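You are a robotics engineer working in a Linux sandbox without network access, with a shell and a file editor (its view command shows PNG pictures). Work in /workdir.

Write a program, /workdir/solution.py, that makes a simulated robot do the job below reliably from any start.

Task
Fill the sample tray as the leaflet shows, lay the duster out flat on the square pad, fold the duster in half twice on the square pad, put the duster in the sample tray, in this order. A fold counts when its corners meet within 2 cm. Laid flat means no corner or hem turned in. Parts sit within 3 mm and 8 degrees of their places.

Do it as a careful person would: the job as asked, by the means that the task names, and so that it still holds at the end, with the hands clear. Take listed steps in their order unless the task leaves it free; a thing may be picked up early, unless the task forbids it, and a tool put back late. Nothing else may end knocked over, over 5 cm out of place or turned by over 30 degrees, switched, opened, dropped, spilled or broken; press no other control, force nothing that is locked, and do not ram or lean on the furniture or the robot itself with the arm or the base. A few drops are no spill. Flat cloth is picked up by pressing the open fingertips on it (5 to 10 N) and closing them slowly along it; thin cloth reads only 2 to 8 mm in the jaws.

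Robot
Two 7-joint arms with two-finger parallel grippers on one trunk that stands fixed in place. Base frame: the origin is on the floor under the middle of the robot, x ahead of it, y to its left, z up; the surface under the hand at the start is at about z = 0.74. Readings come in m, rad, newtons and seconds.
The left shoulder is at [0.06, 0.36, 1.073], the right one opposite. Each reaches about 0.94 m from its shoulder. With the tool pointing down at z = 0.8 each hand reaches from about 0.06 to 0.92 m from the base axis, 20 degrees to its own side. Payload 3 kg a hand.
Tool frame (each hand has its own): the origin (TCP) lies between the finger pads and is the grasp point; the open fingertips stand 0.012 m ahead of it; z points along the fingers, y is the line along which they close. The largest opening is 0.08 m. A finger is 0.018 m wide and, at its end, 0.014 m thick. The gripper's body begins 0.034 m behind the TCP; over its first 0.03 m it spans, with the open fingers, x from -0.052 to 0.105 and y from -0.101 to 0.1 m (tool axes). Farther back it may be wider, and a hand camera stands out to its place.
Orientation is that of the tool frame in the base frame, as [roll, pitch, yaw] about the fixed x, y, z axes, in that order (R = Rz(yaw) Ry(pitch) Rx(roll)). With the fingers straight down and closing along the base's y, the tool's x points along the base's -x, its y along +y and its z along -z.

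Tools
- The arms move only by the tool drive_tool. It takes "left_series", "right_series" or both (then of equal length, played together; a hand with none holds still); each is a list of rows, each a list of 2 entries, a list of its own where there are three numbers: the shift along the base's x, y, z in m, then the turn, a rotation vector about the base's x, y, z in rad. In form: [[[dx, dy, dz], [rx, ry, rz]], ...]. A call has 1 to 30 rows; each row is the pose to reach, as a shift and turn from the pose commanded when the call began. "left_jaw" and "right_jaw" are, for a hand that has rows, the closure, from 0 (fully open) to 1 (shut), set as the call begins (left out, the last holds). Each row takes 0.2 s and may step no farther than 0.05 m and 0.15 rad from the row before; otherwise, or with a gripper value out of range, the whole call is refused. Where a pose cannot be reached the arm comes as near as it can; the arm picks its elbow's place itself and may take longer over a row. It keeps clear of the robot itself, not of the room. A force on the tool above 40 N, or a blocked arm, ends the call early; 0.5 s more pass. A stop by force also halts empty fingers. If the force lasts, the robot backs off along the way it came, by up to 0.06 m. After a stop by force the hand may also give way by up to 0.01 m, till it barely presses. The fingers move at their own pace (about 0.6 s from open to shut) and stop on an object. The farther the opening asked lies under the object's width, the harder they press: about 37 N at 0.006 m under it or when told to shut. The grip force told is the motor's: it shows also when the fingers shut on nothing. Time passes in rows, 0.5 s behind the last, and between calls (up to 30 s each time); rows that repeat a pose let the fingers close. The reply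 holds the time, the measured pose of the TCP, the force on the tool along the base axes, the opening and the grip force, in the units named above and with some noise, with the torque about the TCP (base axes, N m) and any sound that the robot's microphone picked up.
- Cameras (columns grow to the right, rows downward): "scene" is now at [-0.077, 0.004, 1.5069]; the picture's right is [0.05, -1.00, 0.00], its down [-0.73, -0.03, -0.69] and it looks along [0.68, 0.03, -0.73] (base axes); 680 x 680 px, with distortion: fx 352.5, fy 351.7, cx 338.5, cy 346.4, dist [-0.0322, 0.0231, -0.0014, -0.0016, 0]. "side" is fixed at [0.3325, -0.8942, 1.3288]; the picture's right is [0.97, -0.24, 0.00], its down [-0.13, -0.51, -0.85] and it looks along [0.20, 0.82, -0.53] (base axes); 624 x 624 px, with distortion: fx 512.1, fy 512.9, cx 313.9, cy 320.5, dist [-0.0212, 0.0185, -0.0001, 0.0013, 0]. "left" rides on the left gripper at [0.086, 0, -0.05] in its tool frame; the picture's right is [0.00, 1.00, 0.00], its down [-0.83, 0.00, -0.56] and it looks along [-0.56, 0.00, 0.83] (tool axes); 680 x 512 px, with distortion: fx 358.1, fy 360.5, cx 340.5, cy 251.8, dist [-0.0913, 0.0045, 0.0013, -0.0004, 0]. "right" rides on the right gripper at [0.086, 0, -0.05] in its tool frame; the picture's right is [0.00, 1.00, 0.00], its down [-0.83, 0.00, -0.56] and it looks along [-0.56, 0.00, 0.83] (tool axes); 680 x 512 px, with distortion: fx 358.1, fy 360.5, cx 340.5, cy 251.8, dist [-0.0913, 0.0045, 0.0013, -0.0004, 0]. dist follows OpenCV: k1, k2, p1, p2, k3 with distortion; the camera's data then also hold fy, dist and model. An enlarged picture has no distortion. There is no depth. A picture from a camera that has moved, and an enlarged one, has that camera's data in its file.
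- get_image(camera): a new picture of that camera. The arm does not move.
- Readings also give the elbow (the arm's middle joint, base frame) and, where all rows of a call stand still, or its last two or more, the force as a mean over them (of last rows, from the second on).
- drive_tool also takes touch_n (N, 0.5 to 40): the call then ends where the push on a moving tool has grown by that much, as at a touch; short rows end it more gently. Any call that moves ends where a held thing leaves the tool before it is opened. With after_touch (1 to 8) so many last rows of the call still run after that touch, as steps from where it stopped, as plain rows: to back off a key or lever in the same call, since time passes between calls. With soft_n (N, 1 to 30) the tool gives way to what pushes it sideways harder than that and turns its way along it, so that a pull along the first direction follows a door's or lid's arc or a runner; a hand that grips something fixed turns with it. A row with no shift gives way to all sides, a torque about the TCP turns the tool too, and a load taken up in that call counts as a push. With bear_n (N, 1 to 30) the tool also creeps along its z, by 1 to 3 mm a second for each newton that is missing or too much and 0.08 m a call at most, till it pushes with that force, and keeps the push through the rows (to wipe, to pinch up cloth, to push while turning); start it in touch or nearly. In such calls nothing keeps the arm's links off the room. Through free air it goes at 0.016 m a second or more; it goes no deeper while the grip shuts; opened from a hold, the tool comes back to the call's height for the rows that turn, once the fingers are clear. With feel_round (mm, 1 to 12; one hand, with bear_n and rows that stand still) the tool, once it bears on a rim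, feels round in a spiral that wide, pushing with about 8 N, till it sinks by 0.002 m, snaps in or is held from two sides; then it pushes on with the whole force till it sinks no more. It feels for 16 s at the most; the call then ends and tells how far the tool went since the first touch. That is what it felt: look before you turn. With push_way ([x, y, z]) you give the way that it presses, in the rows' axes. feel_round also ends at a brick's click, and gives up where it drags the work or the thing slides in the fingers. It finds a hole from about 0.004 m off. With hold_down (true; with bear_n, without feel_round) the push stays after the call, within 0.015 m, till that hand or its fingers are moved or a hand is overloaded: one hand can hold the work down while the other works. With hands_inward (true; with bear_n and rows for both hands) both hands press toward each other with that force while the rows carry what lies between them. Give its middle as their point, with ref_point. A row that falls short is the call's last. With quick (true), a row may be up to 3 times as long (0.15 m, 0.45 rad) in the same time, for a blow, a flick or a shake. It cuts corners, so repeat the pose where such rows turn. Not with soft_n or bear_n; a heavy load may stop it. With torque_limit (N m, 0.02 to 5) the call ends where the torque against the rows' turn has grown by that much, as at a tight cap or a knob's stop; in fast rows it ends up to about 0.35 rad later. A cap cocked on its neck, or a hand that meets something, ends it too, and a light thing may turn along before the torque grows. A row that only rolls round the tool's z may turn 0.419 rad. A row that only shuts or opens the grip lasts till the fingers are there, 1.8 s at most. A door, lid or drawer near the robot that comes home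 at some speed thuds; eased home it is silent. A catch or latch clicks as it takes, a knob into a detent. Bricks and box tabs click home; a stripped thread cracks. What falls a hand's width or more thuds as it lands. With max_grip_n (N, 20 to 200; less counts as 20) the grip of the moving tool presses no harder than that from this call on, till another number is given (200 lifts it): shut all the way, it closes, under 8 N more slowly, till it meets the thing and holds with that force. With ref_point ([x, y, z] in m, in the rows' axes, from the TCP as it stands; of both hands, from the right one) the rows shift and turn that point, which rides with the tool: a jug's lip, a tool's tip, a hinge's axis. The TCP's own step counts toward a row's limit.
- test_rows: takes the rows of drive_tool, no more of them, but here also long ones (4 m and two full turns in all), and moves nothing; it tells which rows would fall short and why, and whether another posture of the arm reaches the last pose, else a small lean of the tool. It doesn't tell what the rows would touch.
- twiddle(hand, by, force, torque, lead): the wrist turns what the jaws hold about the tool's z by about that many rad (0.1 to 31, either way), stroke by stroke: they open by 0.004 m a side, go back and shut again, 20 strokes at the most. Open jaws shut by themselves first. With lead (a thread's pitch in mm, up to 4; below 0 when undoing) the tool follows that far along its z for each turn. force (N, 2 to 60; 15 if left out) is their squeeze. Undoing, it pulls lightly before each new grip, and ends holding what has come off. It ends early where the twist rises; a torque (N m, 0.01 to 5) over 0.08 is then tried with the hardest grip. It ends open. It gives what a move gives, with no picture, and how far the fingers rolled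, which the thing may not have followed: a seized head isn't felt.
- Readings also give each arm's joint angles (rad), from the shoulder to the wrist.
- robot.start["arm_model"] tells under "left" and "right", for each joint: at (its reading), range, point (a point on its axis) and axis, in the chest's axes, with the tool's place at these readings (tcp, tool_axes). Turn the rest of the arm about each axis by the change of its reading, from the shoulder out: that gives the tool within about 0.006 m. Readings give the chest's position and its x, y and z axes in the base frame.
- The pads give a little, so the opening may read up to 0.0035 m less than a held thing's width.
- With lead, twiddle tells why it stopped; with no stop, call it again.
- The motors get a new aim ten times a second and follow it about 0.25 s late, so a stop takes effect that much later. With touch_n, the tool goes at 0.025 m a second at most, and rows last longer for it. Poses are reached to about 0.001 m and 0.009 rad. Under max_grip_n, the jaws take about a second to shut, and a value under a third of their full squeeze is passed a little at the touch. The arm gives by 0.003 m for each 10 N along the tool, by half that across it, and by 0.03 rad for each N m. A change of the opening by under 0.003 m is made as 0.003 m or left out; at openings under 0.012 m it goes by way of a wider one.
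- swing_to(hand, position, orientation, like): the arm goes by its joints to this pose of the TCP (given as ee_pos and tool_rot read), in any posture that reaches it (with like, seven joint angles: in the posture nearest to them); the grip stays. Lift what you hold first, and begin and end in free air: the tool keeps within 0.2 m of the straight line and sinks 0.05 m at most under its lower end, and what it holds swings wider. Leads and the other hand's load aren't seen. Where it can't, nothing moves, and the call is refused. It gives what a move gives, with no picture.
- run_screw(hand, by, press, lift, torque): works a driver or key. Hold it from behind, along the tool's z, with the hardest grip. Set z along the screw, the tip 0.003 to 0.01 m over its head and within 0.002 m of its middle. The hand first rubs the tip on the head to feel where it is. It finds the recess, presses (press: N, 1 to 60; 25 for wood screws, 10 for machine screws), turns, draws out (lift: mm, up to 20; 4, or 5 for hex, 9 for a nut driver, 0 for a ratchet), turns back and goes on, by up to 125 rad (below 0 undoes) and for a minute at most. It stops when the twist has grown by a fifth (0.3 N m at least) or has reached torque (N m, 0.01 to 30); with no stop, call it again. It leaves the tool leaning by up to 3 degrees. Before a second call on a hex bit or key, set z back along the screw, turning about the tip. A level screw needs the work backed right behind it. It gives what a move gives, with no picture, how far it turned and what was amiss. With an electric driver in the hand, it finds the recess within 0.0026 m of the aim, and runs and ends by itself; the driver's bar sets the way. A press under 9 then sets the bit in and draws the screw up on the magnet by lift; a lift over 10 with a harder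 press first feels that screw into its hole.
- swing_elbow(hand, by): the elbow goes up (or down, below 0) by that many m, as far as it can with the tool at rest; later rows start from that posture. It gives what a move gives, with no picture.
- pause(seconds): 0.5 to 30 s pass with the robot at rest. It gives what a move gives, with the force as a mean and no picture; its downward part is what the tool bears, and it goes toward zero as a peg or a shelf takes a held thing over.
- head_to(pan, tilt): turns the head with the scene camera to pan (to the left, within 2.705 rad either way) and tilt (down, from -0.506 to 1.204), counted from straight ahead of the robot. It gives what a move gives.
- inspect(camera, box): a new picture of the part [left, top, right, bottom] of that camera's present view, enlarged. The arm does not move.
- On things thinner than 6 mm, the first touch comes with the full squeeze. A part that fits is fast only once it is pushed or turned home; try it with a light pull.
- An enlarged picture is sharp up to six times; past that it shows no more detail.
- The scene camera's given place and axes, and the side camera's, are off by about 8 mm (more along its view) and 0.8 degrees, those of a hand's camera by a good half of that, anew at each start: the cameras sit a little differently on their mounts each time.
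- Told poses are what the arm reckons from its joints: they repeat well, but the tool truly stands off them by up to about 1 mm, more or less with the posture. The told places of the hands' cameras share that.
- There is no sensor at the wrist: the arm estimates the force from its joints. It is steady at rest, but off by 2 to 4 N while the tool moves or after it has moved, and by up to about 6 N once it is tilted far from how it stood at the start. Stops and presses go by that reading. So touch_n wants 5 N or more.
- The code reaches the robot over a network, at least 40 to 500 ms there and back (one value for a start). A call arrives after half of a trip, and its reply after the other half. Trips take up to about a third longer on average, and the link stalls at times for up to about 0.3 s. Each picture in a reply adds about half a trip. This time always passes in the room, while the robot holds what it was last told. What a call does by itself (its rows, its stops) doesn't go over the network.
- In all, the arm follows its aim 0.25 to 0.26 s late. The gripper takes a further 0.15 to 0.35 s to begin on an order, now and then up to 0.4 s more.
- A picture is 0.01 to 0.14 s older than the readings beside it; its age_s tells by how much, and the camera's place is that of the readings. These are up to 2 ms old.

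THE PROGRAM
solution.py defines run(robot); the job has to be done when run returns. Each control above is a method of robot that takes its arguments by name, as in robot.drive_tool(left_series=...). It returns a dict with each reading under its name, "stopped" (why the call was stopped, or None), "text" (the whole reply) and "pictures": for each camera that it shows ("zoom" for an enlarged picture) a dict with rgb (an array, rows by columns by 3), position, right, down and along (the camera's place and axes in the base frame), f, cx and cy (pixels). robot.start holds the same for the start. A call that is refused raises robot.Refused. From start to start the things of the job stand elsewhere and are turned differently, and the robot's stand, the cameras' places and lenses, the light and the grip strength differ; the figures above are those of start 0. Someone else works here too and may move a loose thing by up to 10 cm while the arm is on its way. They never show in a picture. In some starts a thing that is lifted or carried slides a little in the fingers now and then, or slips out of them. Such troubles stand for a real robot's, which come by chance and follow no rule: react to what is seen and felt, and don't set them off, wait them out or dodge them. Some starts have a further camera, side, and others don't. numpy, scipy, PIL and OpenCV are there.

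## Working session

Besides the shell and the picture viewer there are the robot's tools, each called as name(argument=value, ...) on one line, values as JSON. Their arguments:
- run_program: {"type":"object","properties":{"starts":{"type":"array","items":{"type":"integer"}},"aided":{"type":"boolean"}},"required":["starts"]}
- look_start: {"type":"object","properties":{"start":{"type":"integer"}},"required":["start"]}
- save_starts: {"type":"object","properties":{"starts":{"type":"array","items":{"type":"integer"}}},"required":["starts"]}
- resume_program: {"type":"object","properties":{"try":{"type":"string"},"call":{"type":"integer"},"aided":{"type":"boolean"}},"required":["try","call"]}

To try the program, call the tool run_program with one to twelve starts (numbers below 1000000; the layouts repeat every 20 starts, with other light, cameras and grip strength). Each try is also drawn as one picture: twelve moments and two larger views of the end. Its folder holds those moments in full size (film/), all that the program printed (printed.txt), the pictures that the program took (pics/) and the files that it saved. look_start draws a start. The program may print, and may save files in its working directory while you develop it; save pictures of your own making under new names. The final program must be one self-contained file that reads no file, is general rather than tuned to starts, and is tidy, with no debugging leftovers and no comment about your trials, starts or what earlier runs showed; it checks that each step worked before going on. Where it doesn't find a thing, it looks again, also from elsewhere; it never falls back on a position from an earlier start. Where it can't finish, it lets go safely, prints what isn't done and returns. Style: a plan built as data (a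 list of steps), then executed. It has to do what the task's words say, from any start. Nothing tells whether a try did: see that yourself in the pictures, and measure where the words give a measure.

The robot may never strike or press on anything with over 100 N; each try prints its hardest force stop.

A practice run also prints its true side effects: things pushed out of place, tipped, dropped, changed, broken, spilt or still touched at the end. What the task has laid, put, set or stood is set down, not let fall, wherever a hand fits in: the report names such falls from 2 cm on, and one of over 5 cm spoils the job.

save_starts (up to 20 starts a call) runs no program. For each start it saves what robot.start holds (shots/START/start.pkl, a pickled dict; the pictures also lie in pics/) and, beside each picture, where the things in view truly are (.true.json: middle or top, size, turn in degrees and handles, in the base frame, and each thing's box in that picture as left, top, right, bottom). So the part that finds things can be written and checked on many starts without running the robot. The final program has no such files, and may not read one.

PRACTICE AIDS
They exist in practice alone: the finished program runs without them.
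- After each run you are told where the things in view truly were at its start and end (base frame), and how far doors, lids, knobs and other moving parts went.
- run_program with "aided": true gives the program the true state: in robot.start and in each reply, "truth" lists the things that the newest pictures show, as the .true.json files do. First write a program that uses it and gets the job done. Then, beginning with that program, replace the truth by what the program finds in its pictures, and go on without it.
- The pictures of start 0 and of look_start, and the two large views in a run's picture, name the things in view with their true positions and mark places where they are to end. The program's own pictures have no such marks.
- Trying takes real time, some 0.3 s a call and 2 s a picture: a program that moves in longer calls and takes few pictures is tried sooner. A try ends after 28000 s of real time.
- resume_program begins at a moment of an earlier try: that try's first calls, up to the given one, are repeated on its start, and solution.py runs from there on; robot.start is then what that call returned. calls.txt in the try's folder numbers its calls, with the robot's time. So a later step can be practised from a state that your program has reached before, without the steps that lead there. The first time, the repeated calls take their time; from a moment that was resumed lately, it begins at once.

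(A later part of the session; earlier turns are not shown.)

```bash
cd /workdir/runs; for d in 070*; do echo "== $d"; grep "EXP\|STEP exp\|STEP lay \|STEP fold\|Could" $d/log.txt | sed "s/np.float64//g; s/[{}']//g; s/: /=/g; s/\.0,/,/g" | cut -c1-220; done
```

```text
== 070_start140
STEP lay the duster flat on the pad 23
STEP fold the duster in half 95
STEP exp 122
  EXP regrip l h=5, back=16, op=50, goal=8, lean=(0.0), o=3.8, d=(18.0) ( -10,   6,   9,   4) mid top ( -44,  -5,  47) bot ( -49,  -6,  42) -> (  10,   1,  13,   3) bot (  20,  -3) 129
  EXP regrip r h=6.5, back=16, op=50, goal=-8, lean=(0.0), o=0, d=(-14.0) (   6,  12,  16,   7) mid top (   6,  18,  -1) bot (   8,  19,   1) -> (   6,   8,  16,   6) bot (   0,   0) 129
  EXP roll l h=7.0 (  10,   1,  13,   3) -> (   9,   1,  14,   3) bot (   0,   0) 131
  EXP roll r h=8.0 (   6,   8,  16,   6) -> (   6,   9,  16,   6) bot (   0,   0) 131
  EXP regrip l h=6.5, back=16, op=50, goal=8, lean=(0.0), o=3.4, d=(-1.0) (   9,   1,  14,   3) mid top ( -40,  -3,  43) bot ( -28,  -7,  42) -> (   8,   2,  13,   1) bot (  23,  -2) 138
  EXP regrip r h=6.5, back=16, op=50, goal=8, lean=(0.0), o=0, d=(2.0) (   6,   9,  16,   6) mid top (   7,   8,  -3) bot (   6,   9,   1) -> (  10,   6,  15,   6) bot (   1,   3) 138
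  EXP regrip l h=5, back=8, op=36, goal=-8, lean=(0.0), o=1.6, d=(-16.0) (   8,   2,  13,   1) mid top ( -25, -11,  41) bot (  18,  -1,   0) -> (  -5,   0,   3,   1) bot (  35,  -4) 145
  EXP regrip r h=6.5, back=24, op=36, goal=0, lean=(0.0), o=0, d=(-10.0) (  10,   6,  15,   6) mid top (   5,   4,   1) bot (   5,   5,   0) -> (  10,   4,  15,   6) bot (   3,   4) 145
  EXP roll l h=8.0 (  -5,   0,   3,   1) -> ( -12,   4,   3,   7) bot (   2, -10) 147
  EXP roll r h=5.0 (  10,   4,  15,   6) -> (   7,   4,  12,   6) bot ( -16,  -5) 147
  EXP regrip l h=6.5, back=16, op=50, goal=-8, lean=(0.0), o=3.2, d=(4.0) ( -12,   4,   3,   7) mid top ( -32,  -7,  37) bot ( -39, -14,  38) -> (  -6,  10,   3,   1) bot (  20, -10) 154
  EXP regrip r h=8, back=16, op=50, goal=-8, lean=(380.0), o=0, d=(-15.0) (   7,   4,  12,   6) mid top (   3,   5,   1) bot (   2,   5,   0) -> (   8,   3,  13,   5) bot (   1,   5) 154
  EXP peel l h=7.0 (  -6,  10,   3,   1) -> (   0,  17,   2,   1) bot ( -28, -26) 156
  EXP peel r h=7.0 (   8,   3,  13,   5) -> (   8,   5,  13,   6) bot (   2,   1) 156
STEP lay 156
== 070_start146
STEP lay the duster flat on the pad 23
== 070_start149
STEP lay the duster flat on the pad 23
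STEP fold the duster in half 106
STEP exp 132
  EXP regrip l h=6.5, back=16, op=36, goal=8, lean=(0.0), o=2, d=(10.0) (  -2,   2,   4,   4) mid top ( -45,  -4,  22) bot (  -5,   0,   8) -> (   1, -16,  10,  10) bot (   5,  -1) 139
  EXP regrip r h=6.5, back=8, op=36, goal=8, lean=(0.0), o=1.6, d=(-3.0) (  11,  19,  18,   2) mid top ( -34,  -2,  40) bot (   0,   0,   5) -> (  18,  -3,   2,   2) bot (   0,   0) 139
  EXP pull l h=8.0 (   1, -16,  10,  10) -> (   1, -16,  10,  10) bot (   0,   0) 141
  EXP pull r h=6.0 (  18,  -3,   2,   2) -> (  18,  -4,   2,   2) bot (   0,   0) 141
  EXP regrip l h=8, back=24, op=50, goal=8, lean=(0.0), o=2.3, d=(7.0) (   1, -16,  10,  10) mid top ( -29,  -4,  -4) bot (  -3,  -3,   3) -> ( -24, -10,  11,   6) bot (  25,  -1) 148
  EXP regrip r h=8, back=24, op=50, goal=-8, lean=(0.0), o=2, d=(-26.0) (  18,  -4,   2,   2) mid top ( -38,  10,  37) bot ( -39,   0,  40) -> (  -9,   5,   9,   3) bot (  -7,  -1) 148
  EXP regrip l h=5, back=16, op=50, goal=0, lean=(0.0), o=2.3, d=(24.0) ( -24, -10,  11,   6) mid top (  -8,  12,  -2) bot (  -6,   1,   3) -> ( -21,   6,   9,   1) bot (  38,   1) 155
  EXP regrip r h=6.5, back=16, op=50, goal=0, lean=(0.0), o=0, d=(9.0) (  -9,   5,   9,   3) mid top (   3,   9,  -3) bot (  -2,   1,   0) -> (   5,  12,   5,   3) bot ( -12,   7) 155
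  EXP roll l h=5.0 ( -21,   6,   9,   1) -> ( -21,   6,   9,   1) bot (   0,   0) 157
  EXP roll r h=5.0 (   5,  12,   5,   3) -> (   5,  12,   5,   3) bot (   0,   0) 157
  EXP regrip l h=6.5, back=16, op=50, goal=8, lean=(0.0), o=3.1, d=(29.0) ( -21,   6,   9,   1) mid top ( -42,  -3,  35) bot ( -59,   0,  21) -> (  10,   2,  18,   1) bot (  34,  -6) 164
  EXP regrip r h=6.5, back=16, op=50, goal=8, lean=(0.0), o=0, d=(3.0) (   5,  12,   5,   3) mid top (   5,  13,   1) bot (   9,  11,   0) -> (  10,   5,   3,   3) bot (  -2,  18) 164
  EXP peel l h=5.0 (  10,   2,  18,   1) -> (   2,   4,  22,   1) bot ( -47,  -2) 166
  EXP peel r h=6.0 (  10,   5,   3,   3) -> (  17,   5,   3,   3) bot ( -22,  -1) 166
STEP lay 166
== 070_start153
STEP lay the duster flat on the pad 23
STEP fold the duster in half 129
STEP exp 155
  EXP regrip l h=6.5, back=16, op=50, goal=0, lean=(0.0), o=2.2, d=(0.0) (   0,  -2,   5,   3) mid top ( -37,  -7,  45) bot (   5,   0,   2) -> (   6,   2,   3,   4) bot (   5,   1) 162
  EXP regrip r h=6.5, back=16, op=50, goal=8, lean=(200.0), o=2.2, d=(17.0) (  -9,   3,   5,   3) mid top ( -33,   9,  38) bot (  -1,  -1,   0) -> (   7,   8,   3,   3) bot (   4,  -3) 162
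  EXP roll l h=6.0 (   6,   2,   3,   4) -> (  12,   3,   3,   4) bot ( -11,   2) 164
  EXP roll r h=7.0 (   7,   8,   3,   3) -> (  11,   9,   3,   3) bot (  -1,   1) 164
  EXP regrip l h=8, back=24, op=50, goal=8, lean=(0.0), o=2.5, d=(-4.0) (  12,   3,   3,   4) mid top ( -48,  -7,  45) bot (   6,  -2,   1) -> (  -2,   1,   4,   3) bot (   7,  -2) 171
  EXP regrip r h=6.5, back=24, op=50, goal=8, lean=(360.0), o=2.2, d=(-3.0) (  11,   9,   3,   3) mid top ( -40,  10,  43) bot ( -10,   0,   0) -> (  11,   2,   3,   3) bot ( -10,   0) 171
  EXP regrip l h=8, back=16, op=36, goal=0, lean=(0.0), o=0, d=(2.0) (  -2,   1,   4,   3) mid top (  -7,  -4,   1) bot (   0,  -1,   0) -> (  -9,  -3,   5,   3) bot (   0,   0) 178
  EXP regrip r h=5, back=8, op=36, goal=0, lean=(380.0), o=1.9, d=(-11.0) (  11,   2,   3,   3) mid top ( -30,   5,  43) bot (   1,  -1,   0) -> (  10,   0,   3,   3) bot (   1,  -1) 178
  EXP roll l h=7.0 (  -9,  -3,   5,   3) -> (  -9,  -3,   5,   3) bot (   0,   0) 180
  EXP roll r h=7.0 (  10,   0,   3,   3) -> (  10,   0,   3,   3) bot (   0,   0) 180
  EXP regrip l h=8, back=16, op=50, goal=-8, lean=(0.0), o=0, d=(1.0) (  -9,  -3,   5,   3) mid top (   0,  -3,   0) bot (   1,  -1,   0) -> ( -10,  -4,   5,   3) bot (   1,  -1) 187
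  EXP regrip r h=8, back=8, op=50, goal=-8, lean=(360.0), o=1.9, d=(-18.0) (  10,   0,   3,   3) mid top ( -29,   6,  44) bot (   1,   0,   0) -> ( -11,  -4,   5,   3) bot (   1,   0) 187
  EXP peel l h=5.0 ( -10,  -4,   5,   3) -> ( -15,  -4,  10,   3) bot ( -57,  -1) 189
  EXP peel r h=5.0 ( -11,  -4,   5,   3) -> ( -51,  -4,   5,   3) bot ( -32,   5) 189
STEP lay 189
== 070_start155
STEP lay the duster flat on the pad 22
STEP fold the duster in half 111
STEP exp 137
  EXP regrip l h=5, back=8, op=36, goal=8, lean=(0.0), o=2.2, d=(4.0) (   4,   3,  17,  14) mid top ( -30, -11,  32) bot (   7,  -6,   6) -> (   3,  -1,  17,  14) bot (  16,  -1) 144
  EXP regrip r h=6.5, back=16, op=36, goal=-8, lean=(0.0), o=1.8, d=(-12.0) (   4,   4,  10,   8) mid top ( -50,  -1,  44) bot (  -3,  -1,   0) -> (  -1,   3,   9,   8) bot (  -5,  -1) 144
  EXP roll l h=6.0 (   3,  -1,  17,  14) -> (   3,  -1,  17,  15) bot (  -1,  -1) 146
  EXP roll r h=5.0 (  -1,   3,   9,   8) -> (  -1,   3,   9,   8) bot (  -4,  -2) 146
  EXP regrip l h=8, back=8, op=50, goal=8, lean=(0.0), o=0, d=(5.0) (   3,  -1,  17,  15) mid top (   1, -22,  -9) bot (  -3,  -6,   4) -> (   8, -15,   7,  19) bot (  -3,  -4) 153
  EXP regrip r h=5, back=24, op=50, goal=0, lean=(0.0), o=8, d=(1.0) (  -1,   3,   9,   8) mid top ( -48,   3,  35) bot (   9,   6,  -2) -> ( -18,   3,   6,   8) bot (  14,   3) 153
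  EXP regrip l h=8, back=24, op=50, goal=0, lean=(0.0), o=2, d=(-8.0) (   8, -15,   7,  19) mid top ( -35, -16,  38) bot (  -1,  -1,   1) -> (  12, -15,   1,  13) bot (   5,   5) 160
  EXP regrip r h=8, back=16, op=50, goal=-8, lean=(0.0), o=2.5, d=(10.0) ( -18,   3,   6,   8) mid top ( -39,   2,  46) bot (   0,   0,   0) -> (   8,   8,   3,   8) bot (   1,  -2) 160
  EXP roll l h=8.0 (  12, -15,   1,  13) -> (  11, -14,   2,  14) bot (   0,   0) 162
  EXP roll r h=7.0 (   8,   8,   3,   8) -> (   8,   8,   3,   8) bot (   0,   0) 162
  EXP regrip l h=5, back=24, op=50, goal=8, lean=(0.0), o=3.5, d=(-3.0) (  11, -14,   2,  14) mid top ( -35, -13,  40) bot (   3,  -4,   6) -> (  20, -23,   1,   9) bot (  20,   5) 169
  EXP regrip r h=5, back=8, op=50, goal=0, lean=(0.0), o=2.5, d=(-8.0) (   8,   8,   3,   8) mid top ( -32,   0,  46) bot (  17,   2,   0) -> (   7,   4,   1,   9) bot (  15,   3) 169
  EXP peel l h=5.0 (  20, -23,   1,   9) -> ( -26, -17,   5,  19) bot (  -7,  -6) 171
  EXP peel r h=8.0 (   7,   4,   1,   9) -> (   8,  14,   1,   9) bot (   0,   0) 171
STEP lay 171
== 070_start160
STEP lay the duster flat on the pad 23
STEP fold the duster in half 129
STEP exp 155
  EXP regrip l h=5, back=8, op=50, goal=-8, lean=(0.0), o=2.3, d=(1.0) (  -9,  -4,  24,   8) mid top ( -69, -11,  34) bot ( -47,  -8,  49) -> (   6,  -5,  12,   5) bot (  12,  -3) 162
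  EXP regrip r h=6.5, back=24, op=50, goal=0, lean=(160.0), o=2.3, d=(-2.0) (   2,   4,  19,  15) mid top ( -45,  13,  40) bot (  -5,   2,   1) -> (  -4,   1,  10,  11) bot (   8,   5) 162
  EXP roll l h=5.0 (   6,  -5,  12,   5) -> (   6,  -4,  13,   6) bot ( -27,   7) 164
  EXP roll r h=5.0 (  -4,   1,  10,  11) -> (  -3,   0,  11,  12) bot ( -19,   4) 164
  EXP regrip l h=5, back=16, op=36, goal=-8, lean=(0.0), o=2, d=(-14.0) (   6,  -4,  13,   6) mid top ( -68,  -9,  51) bot (   8,   2,   4) -> (   3,  -3,  15,   6) bot (  10,   3) 171
  EXP regrip r h=5, back=16, op=36, goal=8, lean=(120.0), o=2.3, d=(11.0) (  -3,   0,  11,  12) mid top ( -39,   4,  45) bot (  -4,   0,   2) -> (  19,  10,   6,   7) bot (   3,  -2) 171
== 070_start165
STEP lay the duster flat on the pad 22
STEP fold the duster in half 115
STEP exp 140
  EXP regrip l h=5, back=24, op=50, goal=8, lean=(0.0), o=2.7, d=(16.0) (  -8,  -3,  15,  12) mid top ( -45, -28,  40) bot (   3, -19,   1) -> (  -4, -11,  10,  12) bot (  16,   1) 147
  EXP regrip r h=5, back=24, op=50, goal=8, lean=(0.0), o=4.6, d=(6.0) (   2,   1,  11,   9) mid top ( -47,   9,  49) bot ( -43,  10,  43) -> (  17,   5,   3,   3) bot (  13,   4) 147
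  EXP pull l h=7.0 (  -4, -11,  10,  12) -> (  -4, -11,  10,  12) bot (   0,   0) 149
  EXP pull r h=7.0 (  17,   5,   3,   3) -> (  17,   5,   3,   3) bot (   0,   0) 149
  EXP regrip l h=6.5, back=8, op=36, goal=8, lean=(0.0), o=3.2, d=(12.0) (  -4, -11,  10,  12) mid top ( -38,  -2,  50) bot ( -34,  -6,  43) -> (   2, -10,   9,   4) bot (  17,  -2) 156
  EXP regrip r h=5, back=24, op=36, goal=-8, lean=(0.0), o=4, d=(-25.0) (  17,   5,   3,   3) mid top ( -41,   8,  45) bot ( -34,   2,  37) -> (  15,  -3,   6,   3) bot (   8,   5) 156
  EXP regrip l h=8, back=24, op=50, goal=-8, lean=(0.0), o=3, d=(-10.0) (   2, -10,   9,   4) mid top ( -49,  -4,  51) bot ( -40,  -6,  53) -> (  -3,  -7,   7,   5) bot (  -1,   4) 163
  EXP regrip r h=8, back=24, op=50, goal=8, lean=(0.0), o=3.6, d=(-7.0) (  15,  -3,   6,   3) mid top ( -40,   9,  43) bot ( -37,   1,  36) -> (  19,  -1,   1,   1) bot (  13,   7) 163
  EXP roll l h=8.0 (  -3,  -7,   7,   5) -> (  -3,  -7,   9,   8) bot (  -7,   3) 165
  EXP roll r h=8.0 (  19,  -1,   1,   1) -> (  18,  -2,   1,   1) bot (   0,   1) 165
== 070_start166
STEP lay the duster flat on the pad 23
STEP fold the duster in half 174
    print(STEP fold the duster in half,robot.n); fold_over(job,"right":(0,1),"left":(3,2),FIRST_FOLD); robot.cloth()
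== 070_start169
STEP lay the duster flat on the pad 22
STEP fold the duster in half 121
STEP exp 146
  EXP regrip l h=5, back=8, op=50, goal=0, lean=(0.0), o=2.2, d=(9.0) (  -9,   6,   3,   3) mid top ( -33,  -5,  50) bot ( -44, -10,  52) -> (   2,   8,   3,   3) bot (   6,  -4) 153
  EXP regrip r h=8, back=8, op=50, goal=-8, lean=(0.0), o=0, d=(-18.0) (  10,  10,   5,   3) mid top (   9,  17,  -2) bot (  10,  17,   0) -> (   8,   5,   5,   3) bot (   6,   8) 153
  EXP pull l h=7.0 (   2,   8,   3,   3) -> (   2,   8,   3,   3) bot (   0,   0) 155
  EXP pull r h=8.0 (   8,   5,   5,   3) -> (   8,   5,   5,   3) bot (   0,   0) 155
  EXP regrip l h=6.5, back=8, op=36, goal=8, lean=(0.0), o=1.4, d=(6.0) (   2,   8,   3,   3) mid top ( -31,  -4,  46) bot (   2,   1,   0) -> (   7,   0,   1,   3) bot (   2,   2) 162
  EXP regrip r h=8, back=16, op=36, goal=8, lean=(0.0), o=0, d=(-0.0) (   8,   5,   5,   3) mid top (   1,   3,   0) bot (  -2,  -1,   0) -> (   7,   3,   7,   3) bot (  -2,  -2) 162
  EXP regrip l h=6.5, back=8, op=50, goal=0, lean=(0.0), o=2.5, d=(-7.0) (   7,   0,   1,   3) mid top ( -21, -22,  47) bot ( -16, -15,  45) -> (   0,  -7,   1,   1) bot (  21,  -5) 169
  EXP regrip r h=6.5, back=16, op=50, goal=8, lean=(0.0), o=2, d=(1.0) (   7,   3,   7,   3) mid top ( -56,   1,  48) bot (  -2,   5,   0) -> (  16,  -3,   4,   3) bot (  -1,   2) 169
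  EXP roll l h=8.0 (   0,  -7,   1,   1) -> (  -1,  -7,   1,   1) bot (   0,   0) 171
  EXP roll r h=5.0 (  16,  -3,   4,   3) -> (  15,  -3,   7,   3) bot (  -6,  -3) 171
  EXP regrip l h=8, back=16, op=36, goal=-8, lean=(0.0), o=4, d=(-7.0) (  -1,  -7,   1,   1) mid top ( -39,  -3,  38) bot ( -38,  -2,  44) -> (  -5,  -8,   1,   1) bot (  -7,   8) 178
  EXP regrip r h=6.5, back=8, op=36, goal=0, lean=(0.0), o=2, d=(-15.0) (  15,  -3,   7,   3) mid top ( -55,   4,  47) bot (   6,   4,   0) -> (  22,   5,   3,   3) bot (   8,   8) 178
  EXP peel l h=5.0 (  -5,  -8,   1,   1) -> (  -2,   2,   5,   3) bot ( -57,  -1) 180
  EXP peel r h=5.0 (  22,   5,   3,   3) -> ( -14,   0,   8,   3) bot ( -10,   9) 180
STEP lay 180
== 070_start173
STEP lay the duster flat on the pad 23
STEP fold the duster in half 91
STEP exp 116
  EXP regrip l h=6.5, back=24, op=36, goal=0, lean=(0.0), o=0, d=(4.0) (  -4,   1,   6,   3) mid top (  -1,  -5,  -2) bot (   4,  -8,   0) -> (  -6,   4,   5,   3) bot (   8,  -9) 123
  EXP regrip r h=8, back=16, op=36, goal=0, lean=(260.0), o=2.2, d=(-7.0) (   7,  -1,  15,   9) mid top ( -34,   0,  35) bot ( -26,   0,  27) -> (  12,   1,  15,   9) bot (  -7,  -5) 123
  EXP roll l h=5.0 (  -6,   4,   5,   3) -> (  -7,   4,   5,   3) bot (  -6,   3) 125
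  EXP roll r h=7.0 (  12,   1,  15,   9) -> (  11,   0,  15,   9) bot (   0,   1) 125
  EXP regrip l h=6.5, back=24, op=36, goal=-8, lean=(0.0), o=2.7, d=(-1.0) (  -7,   4,   5,   3) mid top ( -47,  -8,  25) bot (   4, -12,   8) -> ( -40,   3,   7,   5) bot (  10, -10) 132
  EXP regrip r h=5, back=16, op=36, goal=8, lean=(220.0), o=2.5, d=(-3.0) (  11,   0,  15,   9) mid top ( -48,   6,  53) bot ( -39,   2,  45) -> (  12,   3,  11,  10) bot (   2,  -1) 132
  EXP regrip l h=5, back=16, op=36, goal=8, lean=(0.0), o=2, d=(48.0) ( -40,   3,   7,   5) mid top ( -63, -11,  13) bot (  -7,   5,  -2) -> ( -51, -19,  16,   5) bot (  19,   3) 139
  EXP regrip r h=6.5, back=8, op=36, goal=-8, lean=(320.0), o=1.8, d=(-20.0) (  12,   3,  11,  10) mid top ( -35,   3,  39) bot (  -2,   0,   0) -> (  26,   2,  11,  10) bot (  -5,  -1) 139
  EXP roll l h=8.0 ( -51, -19,  16,   5) -> ( -53, -19,  15,   6) bot (   0,   0) 141
  EXP roll r h=7.0 (  26,   2,  11,  10) -> (  26,   2,  11,   9) bot (   0,   0) 141
  EXP regrip l h=5, back=16, op=36, goal=8, lean=(0.0), o=0, d=(61.0) ( -53, -19,  15,   6) mid top ( -18,  -2,   1) bot ( -17,   2,  -1) -> ( -47, -27,  17,   6) bot ( -19,   6) 148
  EXP regrip r h=6.5, back=24, op=36, goal=-8, lean=(240.0), o=2.5, d=(-34.0) (  26,   2,  11,   9) mid top ( -43,  19,  44) bot (   0,   1,   1) -> ( -13,  -7,   4,  10) bot (  21,   6) 148
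  EXP peel l h=5.0 ( -47, -27,  17,   6) -> ( -48, -29,  16,   7) bot ( -66,   1) 150
  EXP peel r h=8.0 ( -13,  -7,   4,  10) -> (  -8, -10,  27,  11) bot ( -58,   3) 150
STEP lay 150
```

```bash
cd /workdir; ls; ls src dev | head -150; wc -l src/*.py
```

```text
dev
pics
runs
shots
solution.py
src
start0
view
dev:
bay.py
bay2.py
cal0.pkl
cal11.pkl
cal13.pkl
cal18.pkl
cal3.pkl
cal5.pkl
cal7.pkl
cal9.pkl
calL0.pkl
calL11.pkl
calL13.pkl
calL18.pkl
calL3.pkl
calL5.pkl
calL7.pkl
calL9.pkl
calR0.pkl
calR11.pkl
calR13.pkl
calR18.pkl
calR3.pkl
calR5.pkl
calR7.pkl
calR9.pkl
can.py
ctx.py
ctxlog.sh
dec.py
devlib.py
e1.py
e10.py
e11.py
e12.py
e14.py
e15.py
e16.py
e17.py
e18.py
e19.py
e2.py
e20.py
e3.py
e4.py
e5.py
e6.py
e7.py
e8.py
e9.py
ed.py
ends.py
f1.py
f2.py
fd.py
fe.py
fe2.py
fh.py
fh2.py
fh3.py
fl.py
fv.py
g_old.py
geo1.py
geo2.py
h_old.py
h_ridge.py
hv.py
inhand.py
l.sh
last.sh
ld.py
lf.py
lib0.py
lib1.py
looks.py
mk.sh
mont.py
moved.py
off.py
pickerr.py
pics.py
rel.py
rs.sh
seq.py
sheet.py
show.sh
src_0130
src_0915
st.py
stg.py
strips.py
sum.sh
summ.py
t1.py
t10.py
t11.py
t2.py
t3.py
t4.py
t5.py
t6.py
t7.py
t8.py
t9.py
tl.py
tl2.py
tl3.py
tl4.py
tr.py
tr2.py
tr3.py
tr4.py
x.py
x13.py
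x13b.py
xlib.py
zoomc.py
zs.py
zz.py

src:
a_base.py
b_see.py
c_things.py
d_survey.py
e_parts.py
f_shape.py
g_cloth.py
h_fold.py
i_plan.py
  292 src/a_base.py
   93 src/b_see.py
  183 src/c_things.py
  122 src/d_survey.py
  432 src/e_parts.py
  174 src/f_shape.py
  414 src/g_cloth.py
  182 src/h_fold.py
   54 src/i_plan.py
 1946 total
```

```bash
cd /workdir; cat src/h_fold.py src/i_plan.py
```

```text
# ---------------------------------------------------------------- folding the duster

# margin: from a corner to the pinch, along the edge; dip: of the outer finger; high, lean: how the hand lets go;
# rake: its lean as it sweeps the edge out; pause: how far short of the resting edge it stops for a look; sag: how far
# the fold then lies back; aims: where each hand lets go as a rule, back from the resting edge and in from its corner;
# top, size: the height and the outline of the folded cloth.
Fold = namedtuple("Fold", "pinch margin dip high lean rake pause sag aims top size")
FIRST_FOLD = Fold(Pinch(0.036, 0.011, 7, 0.0008), margin=0.045, dip=0.0, high=0.004, lean=0.2, rake=-0.15,
                  pause=0.034, sag=0.0, aims={"right": (0.021, 0.045), "left": (0.018, 0.038)},
                  top=PAD_Z + 0.005, size=np.array([0.5, 1.0]) * DUSTER_SIDE)
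SECOND_FOLD = Fold(Pinch(0.046, 0.016, 11, 0.0025), margin=0.06, dip=0.05, high=0.015, lean=0.6, rake=0.0,
                   pause=0.049, sag=0.004, aims={"left": (0.034, 0.06)},
                   top=PAD_Z + 0.010, size=np.array([0.5, 0.5]) * DUSTER_SIDE)


def measures(shape, size, slack):
    """Whether the outline is that of neatly stacked layers of this length and width."""
    over = 2 * shape.half - size
    return over.max() < slack and over.min() > -0.012 and shape.spread * DUSTER_SIDE ** 2 > 0.88 * size.prod()


def dog_eared(shape, tips):
    """Whether a corner that is turned in shows as an edge inside the outline, near one of these tips."""
    points = shape.grid.points(CLOTH_Z)
    slope = ndimage.gaussian_gradient_magnitude(np.log(shape.view.sample(points).sum(-1) + 10), 1.5)
    deep = ndimage.distance_transform_edt(shape.mask) * shape.grid.cell > 0.018
    near = np.min([np.linalg.norm(points[..., :2] - tip.place, axis=-1) for tip in tips], 0) < 0.075
    print('  NOTE ear', np.sort(slope[deep & near])[-40].round(3))
    return np.count_nonzero(slope[deep & near] > 0.024) >= 40


def head_outline(job):
    """The outline as the head's camera sees it, which works while the hands hold the duster."""
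    frame = job.duster.frame
    return duster_shape(job.body.close_up("scene", at_height(frame, CLOTH_Z), 0.17), frame, 0.22)


def extra_flap(unfolded, folded, place, ahead, fold):
    """How much more cloth than usual a hand holds beyond its pinch, judged by where the fold lies abreast of a place."""
    if unfolded is None or folded is None:
        return 0.0
    first, last = (unfolded.edge_at(place, way) @ ahead for way in (ahead, -ahead))
    extra = 2 * folded.edge_at(place, ahead) @ ahead - first - last + fold.sag
    print('  NOTE extra', round(extra * 1000), round((last - first) * 1000))
    return 1.25 * extra if abs(last - first - DUSTER_SIDE) < 0.02 and 0 < extra < 0.06 else 0.0


def skimming(hand, pose, opening, z):
    """The pose, leaned into reach, with its lowest fingertip at height z."""
    pose = eased(hand, pose.level(z + FINGERTIP)) or pose
    return pose.shifted(UP * (z - (pose.position + pose.rotation.apply(hand_points(opening)))[:, 2].min()))


def arc(start, end, height, parts):
    """Stations along an arch between two poses of each hand."""
    return [{hand: start[hand].toward(end[hand], (part + (1 - np.cos(np.pi * part)) / 2) / 2)
             .shifted(UP * height * np.sin(np.pi * part)) for hand in start} for part in parts]


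def fold_over(job, routes, fold):
    """Carry an edge over onto the opposite one; routes gives each hand the tip it moves and the tip that is to meet."""
    body, shape = job.body, job.duster
    moving, resting = ({hand: shape.tips[route[end]].place for hand, route in routes.items()} for end in (0, 1))
    ahead = unit(sum(resting[hand] - moving[hand] for hand in routes))
    sides = {hand: normal(ahead) * np.sign(normal(ahead) @ (shape.middle - moving[hand])) for hand in routes}

    def beside(hand, corner, back, inward, lean=0.0):
        yaw = nearest_angle(bearing(sides[hand]), easy_yaw(hand, shape.middle))
        return Pose(at_height(corner - ahead * back + sides[hand] * inward, PRESS_Z + 0.002), yaw, ahead * lean)

    def over(backs, high, lean=0.0):
        return {hand: skimming(hand, beside(hand, resting[hand], back, fold.aims[hand][1], lean), 0.03, fold.top + high)
                for hand, back in zip(routes, np.broadcast_to(backs, len(routes)))}

    park(job, *HANDS)
    body.call("head_to", pan=0.0, tilt=0.87)
    body.view("scene")
    unfolded = head_outline(job)
    grips = {hand: beside(hand, moving[hand], 0.0, fold.margin, -fold.dip) for hand in routes}
    edges = {hand: shape.edge_at(pose.position[:2], ahead) for hand, pose in grips.items()}
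    body.robot.cloth('before')
    pinch(job, {hand: pose.at(at_height(edges[hand] + ahead * fold.pinch.inset, pose.position[2]))
                for hand, pose in grips.items()}, fold.pinch, ahead)
    start = {hand: body.pose(hand) for hand in routes}
    for lean, parts in ((0.0, np.arange(1, 7) / 10), (fold.lean, np.arange(7, 11) / 10)):
        carry(job, arc(start, over(fold.pause, fold.high, lean), 0.075 - fold.high / 2, parts), settle=1)
    folded = head_outline(job)
    flaps = np.minimum([fold.aims[hand][0] + extra_flap(unfolded, folded, edge, ahead, fold)
                        for hand, edge in edges.items()], fold.pause)
    print('  NOTE past', (flaps * 1000).round())
    carry(job, [over(flaps, fold.high, fold.lean)], step=0.006, settle=1)
    body.robot.cloth('held')
    body.stay(routes, 2, opening=0.03)
    body.robot.cloth('opened')
    body.drive(by_hand([over(flaps - 0.012, 0.002, fold.rake), over(-0.02, 0.002, fold.rake)]), step=0.008)
    body.robot.cloth('swept')
    press(job, {hand: skimming(hand, beside(hand, corner, 0.022, 0.028), 0.0, fold.top + 0.002)
                for hand, corner in resting.items()}, 0.0, 8, dict.fromkeys(routes, ahead * 0.03))
    rise(job, routes, HOVER_Z + 0.02)
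    check_fold(job, shape, fold)


def check_fold(job, unfolded, fold):
    """The lower half stays put, so an upper half that stands out beyond it or a fold out of place shows in the outline."""
    shape = look_at_duster(job, job.pad[:2])
    beyond = max(-unfolded.depth(point) for point in shape.points)
    print('  NOTE beyond', round(beyond * 1000))
    if beyond > 0.014 or not (measures(shape, fold.size, 0.009) and on_pad(job, shape)):
        raise Trouble("the corners do not meet")


def fold_once(job):
    """Fold the near half onto the far one, with both hands."""
    fold_over(job, {"right": (0, 1), "left": (3, 2)}, FIRST_FOLD)
    if dog_eared(job.duster, job.duster.tips[1:3]):
        raise Trouble("a corner is turned in")


def fold_twice(job):
    """Fold the right half of the strip onto the left one, so that the second fold faces the tray."""
    fold_over(job, {"left": (1, 2)}, SECOND_FOLD)


# ---------------------------------------------------------------- putting the duster away

PACKET_PINCH = Pinch(opening=0.046, inset=0.016, force=9, least=0.0025)
PACKET_ASKEW = 0.4

# Stations in the bay's frame, each with the hand's height, its turn (which keeps the folded edge taut) and its lean.
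WAY_TO_BAY = (((-0.05, 0.30), 0.045, 0.09, 0.3), ((-0.025, 0.19), 0.055, 0.3, 0.3), ((-0.02, 0.05), 0.055, 0.3, 0.3),
              ((-0.025, -0.015), 0.045, 0.12, 0.2), ((-0.035, -0.065), 0.024, -0.1, 0.0))


def look_in_bay(job):
    """The duster's outline in the tray's bay, seen from above by the right camera."""
    clear_hands(job)
    park(job, "left")
    bay = bay_frame(job)
    view = look_from(job, "right", looking_pose(at_height(bay, TABLE_Z), 0.3, 0.0, 0.15))
    shape = duster_shape(view, bay, 0.25, TRAY_FLOOR_Z + 0.012)
    job.body.robot.seen(shape)
    if shape is None or box_gap(bay, BAY_HALF, shape.middle) > -0.03:
        raise Trouble("it is not in the bay")
    job.duster = shape
    return shape


def stow(job):
    """Take the packet where its two folds meet, so that no layer can slide, and draw it over the wall into the bay."""
    body, shape, bay = job.body, job.duster, bay_frame(job)
    inward = heading(shape.frame[2] + np.pi / 2 - PACKET_ASKEW)
    place = shape.edge_at(placed(0.012 - shape.half, shape.frame), inward) + inward * PACKET_PINCH.inset
    start = Pose(at_height(place, PRESS_Z + 0.003), shape.frame[2] - PACKET_ASKEW, -inward * 0.05)
    hand, other = ("right", "left") if arm_span("right", start) < 0.71 else ("left", "right")
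    park(job, other)
    pinch(job, {hand: start}, PACKET_PINCH, inward)
    body.robot.cloth('pinched')
    carry(job, [{hand: Pose(at_height(placed(spot, bay), TABLE_Z + high), bay[2] - PACKET_ASKEW + turn, -Y * lean)}
                for spot, high, turn, lean in WAY_TO_BAY], step=0.02)
    body.robot.cloth('carried')
    body.stay([hand], 3, opening=0.04)


def in_bay(job, shape):
    return box_gap(bay_frame(job), BAY_HALF, shape.points).max() < -0.002


def settle(job):
    """Draw the packet clear of the bay's walls and press its loose corners down."""
    shape = look_in_bay(job)
    for _ in range(3):
        if not in_bay(job, shape):
            press(job, {"right": Pose(at_height(shape.frame, PRESS_Z + 0.012), shape.frame[2])}, 0.07, 5)
            drag(job, {"right": Pose(at_height(bay_frame(job), PRESS_Z), job.tray[2])}, 5)
            shape = look_in_bay(job)
    out = heading(shape.frame[2] + np.pi / 2)
    pose = Pose(at_height(placed(shape.half - [0.04, 0.025], shape.frame), PRESS_Z + 0.012), bearing(out))
    if box_gap(bay_frame(job), BAY_HALF, pose.position) < -0.04:
        press(job, {"right": pose}, 0.04, 9, {"right": out * 0.03})
        shape = look_in_bay(job)
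    if not (in_bay(job, shape) and measures(shape, SECOND_FOLD.size, 0.03)):
        raise Trouble("it does not lie folded in the bay")
# ---------------------------------------------------------------- the plan

# recover: what frees the hands after a mishap; back_to: the action to take up again then, if not the step's own.
Step = namedtuple("Step", "name action recover back_to tries", defaults=(None, None, 3))

PLAN = [
    Step("find the tray, the pad and the leaflet", find_furniture),
    Step("measure the tray", measure_tray, back_to=find_furniture),
    Step("measure the leaflet", measure_leaflet, back_to=find_furniture),
    Step("find the parts", find_parts),
    *[Step(f"seat the {part.name}", partial(seat_part, part=part), free_hand, find_parts, 4) for part in PARTS],
    Step("check the filled tray", check_parts, back_to=find_parts),
    Step("measure the pad", measure_pad, find_furniture),
    Step("lay the duster flat on the pad", lay_flat, lay_aside),
    Step("fold the duster in half", fold_once, lay_aside, lay_flat, 5),
    Step("fold the duster in half again", fold_twice, lay_aside, lay_flat, 5),
    Step("put the duster in the tray", stow, lay_aside, lay_flat),
    Step("settle the duster in the tray", settle, lay_aside, lay_flat),
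]


def worked(name, action, job):
    """Carry out an action; tells whether it worked."""
    try:
        action(job)
    except Trouble as trouble:
        print(f"Could not {name}: {trouble}.")
        return False
    return True


def execute(plan, job):
    """Work through a plan, going back after a mishap; gives the steps that remain undone."""
    failures, index = Counter(), 0
    while index < len(plan):
        step = plan[index]
        print('STEP', step.name, job.body.robot.n)
        if worked(step.name, step.action, job):
            index += 1
            continue
        failures[step.name] += 1
        if step.recover:
            worked("recover from that", step.recover, job)
        if failures[step.name] == step.tries:
            break
        index = [other.action for other in plan].index(step.back_to or step.action)
    return plan[index:]


def run(robot):
    job = Job(robot)
    undone = execute(PLAN, job)
    worked("clear the hands", lambda job: park(job, *HANDS), job)
    print("Not done: " + "; ".join(step.name for step in undone) + "." if undone else "The job is done.")
```

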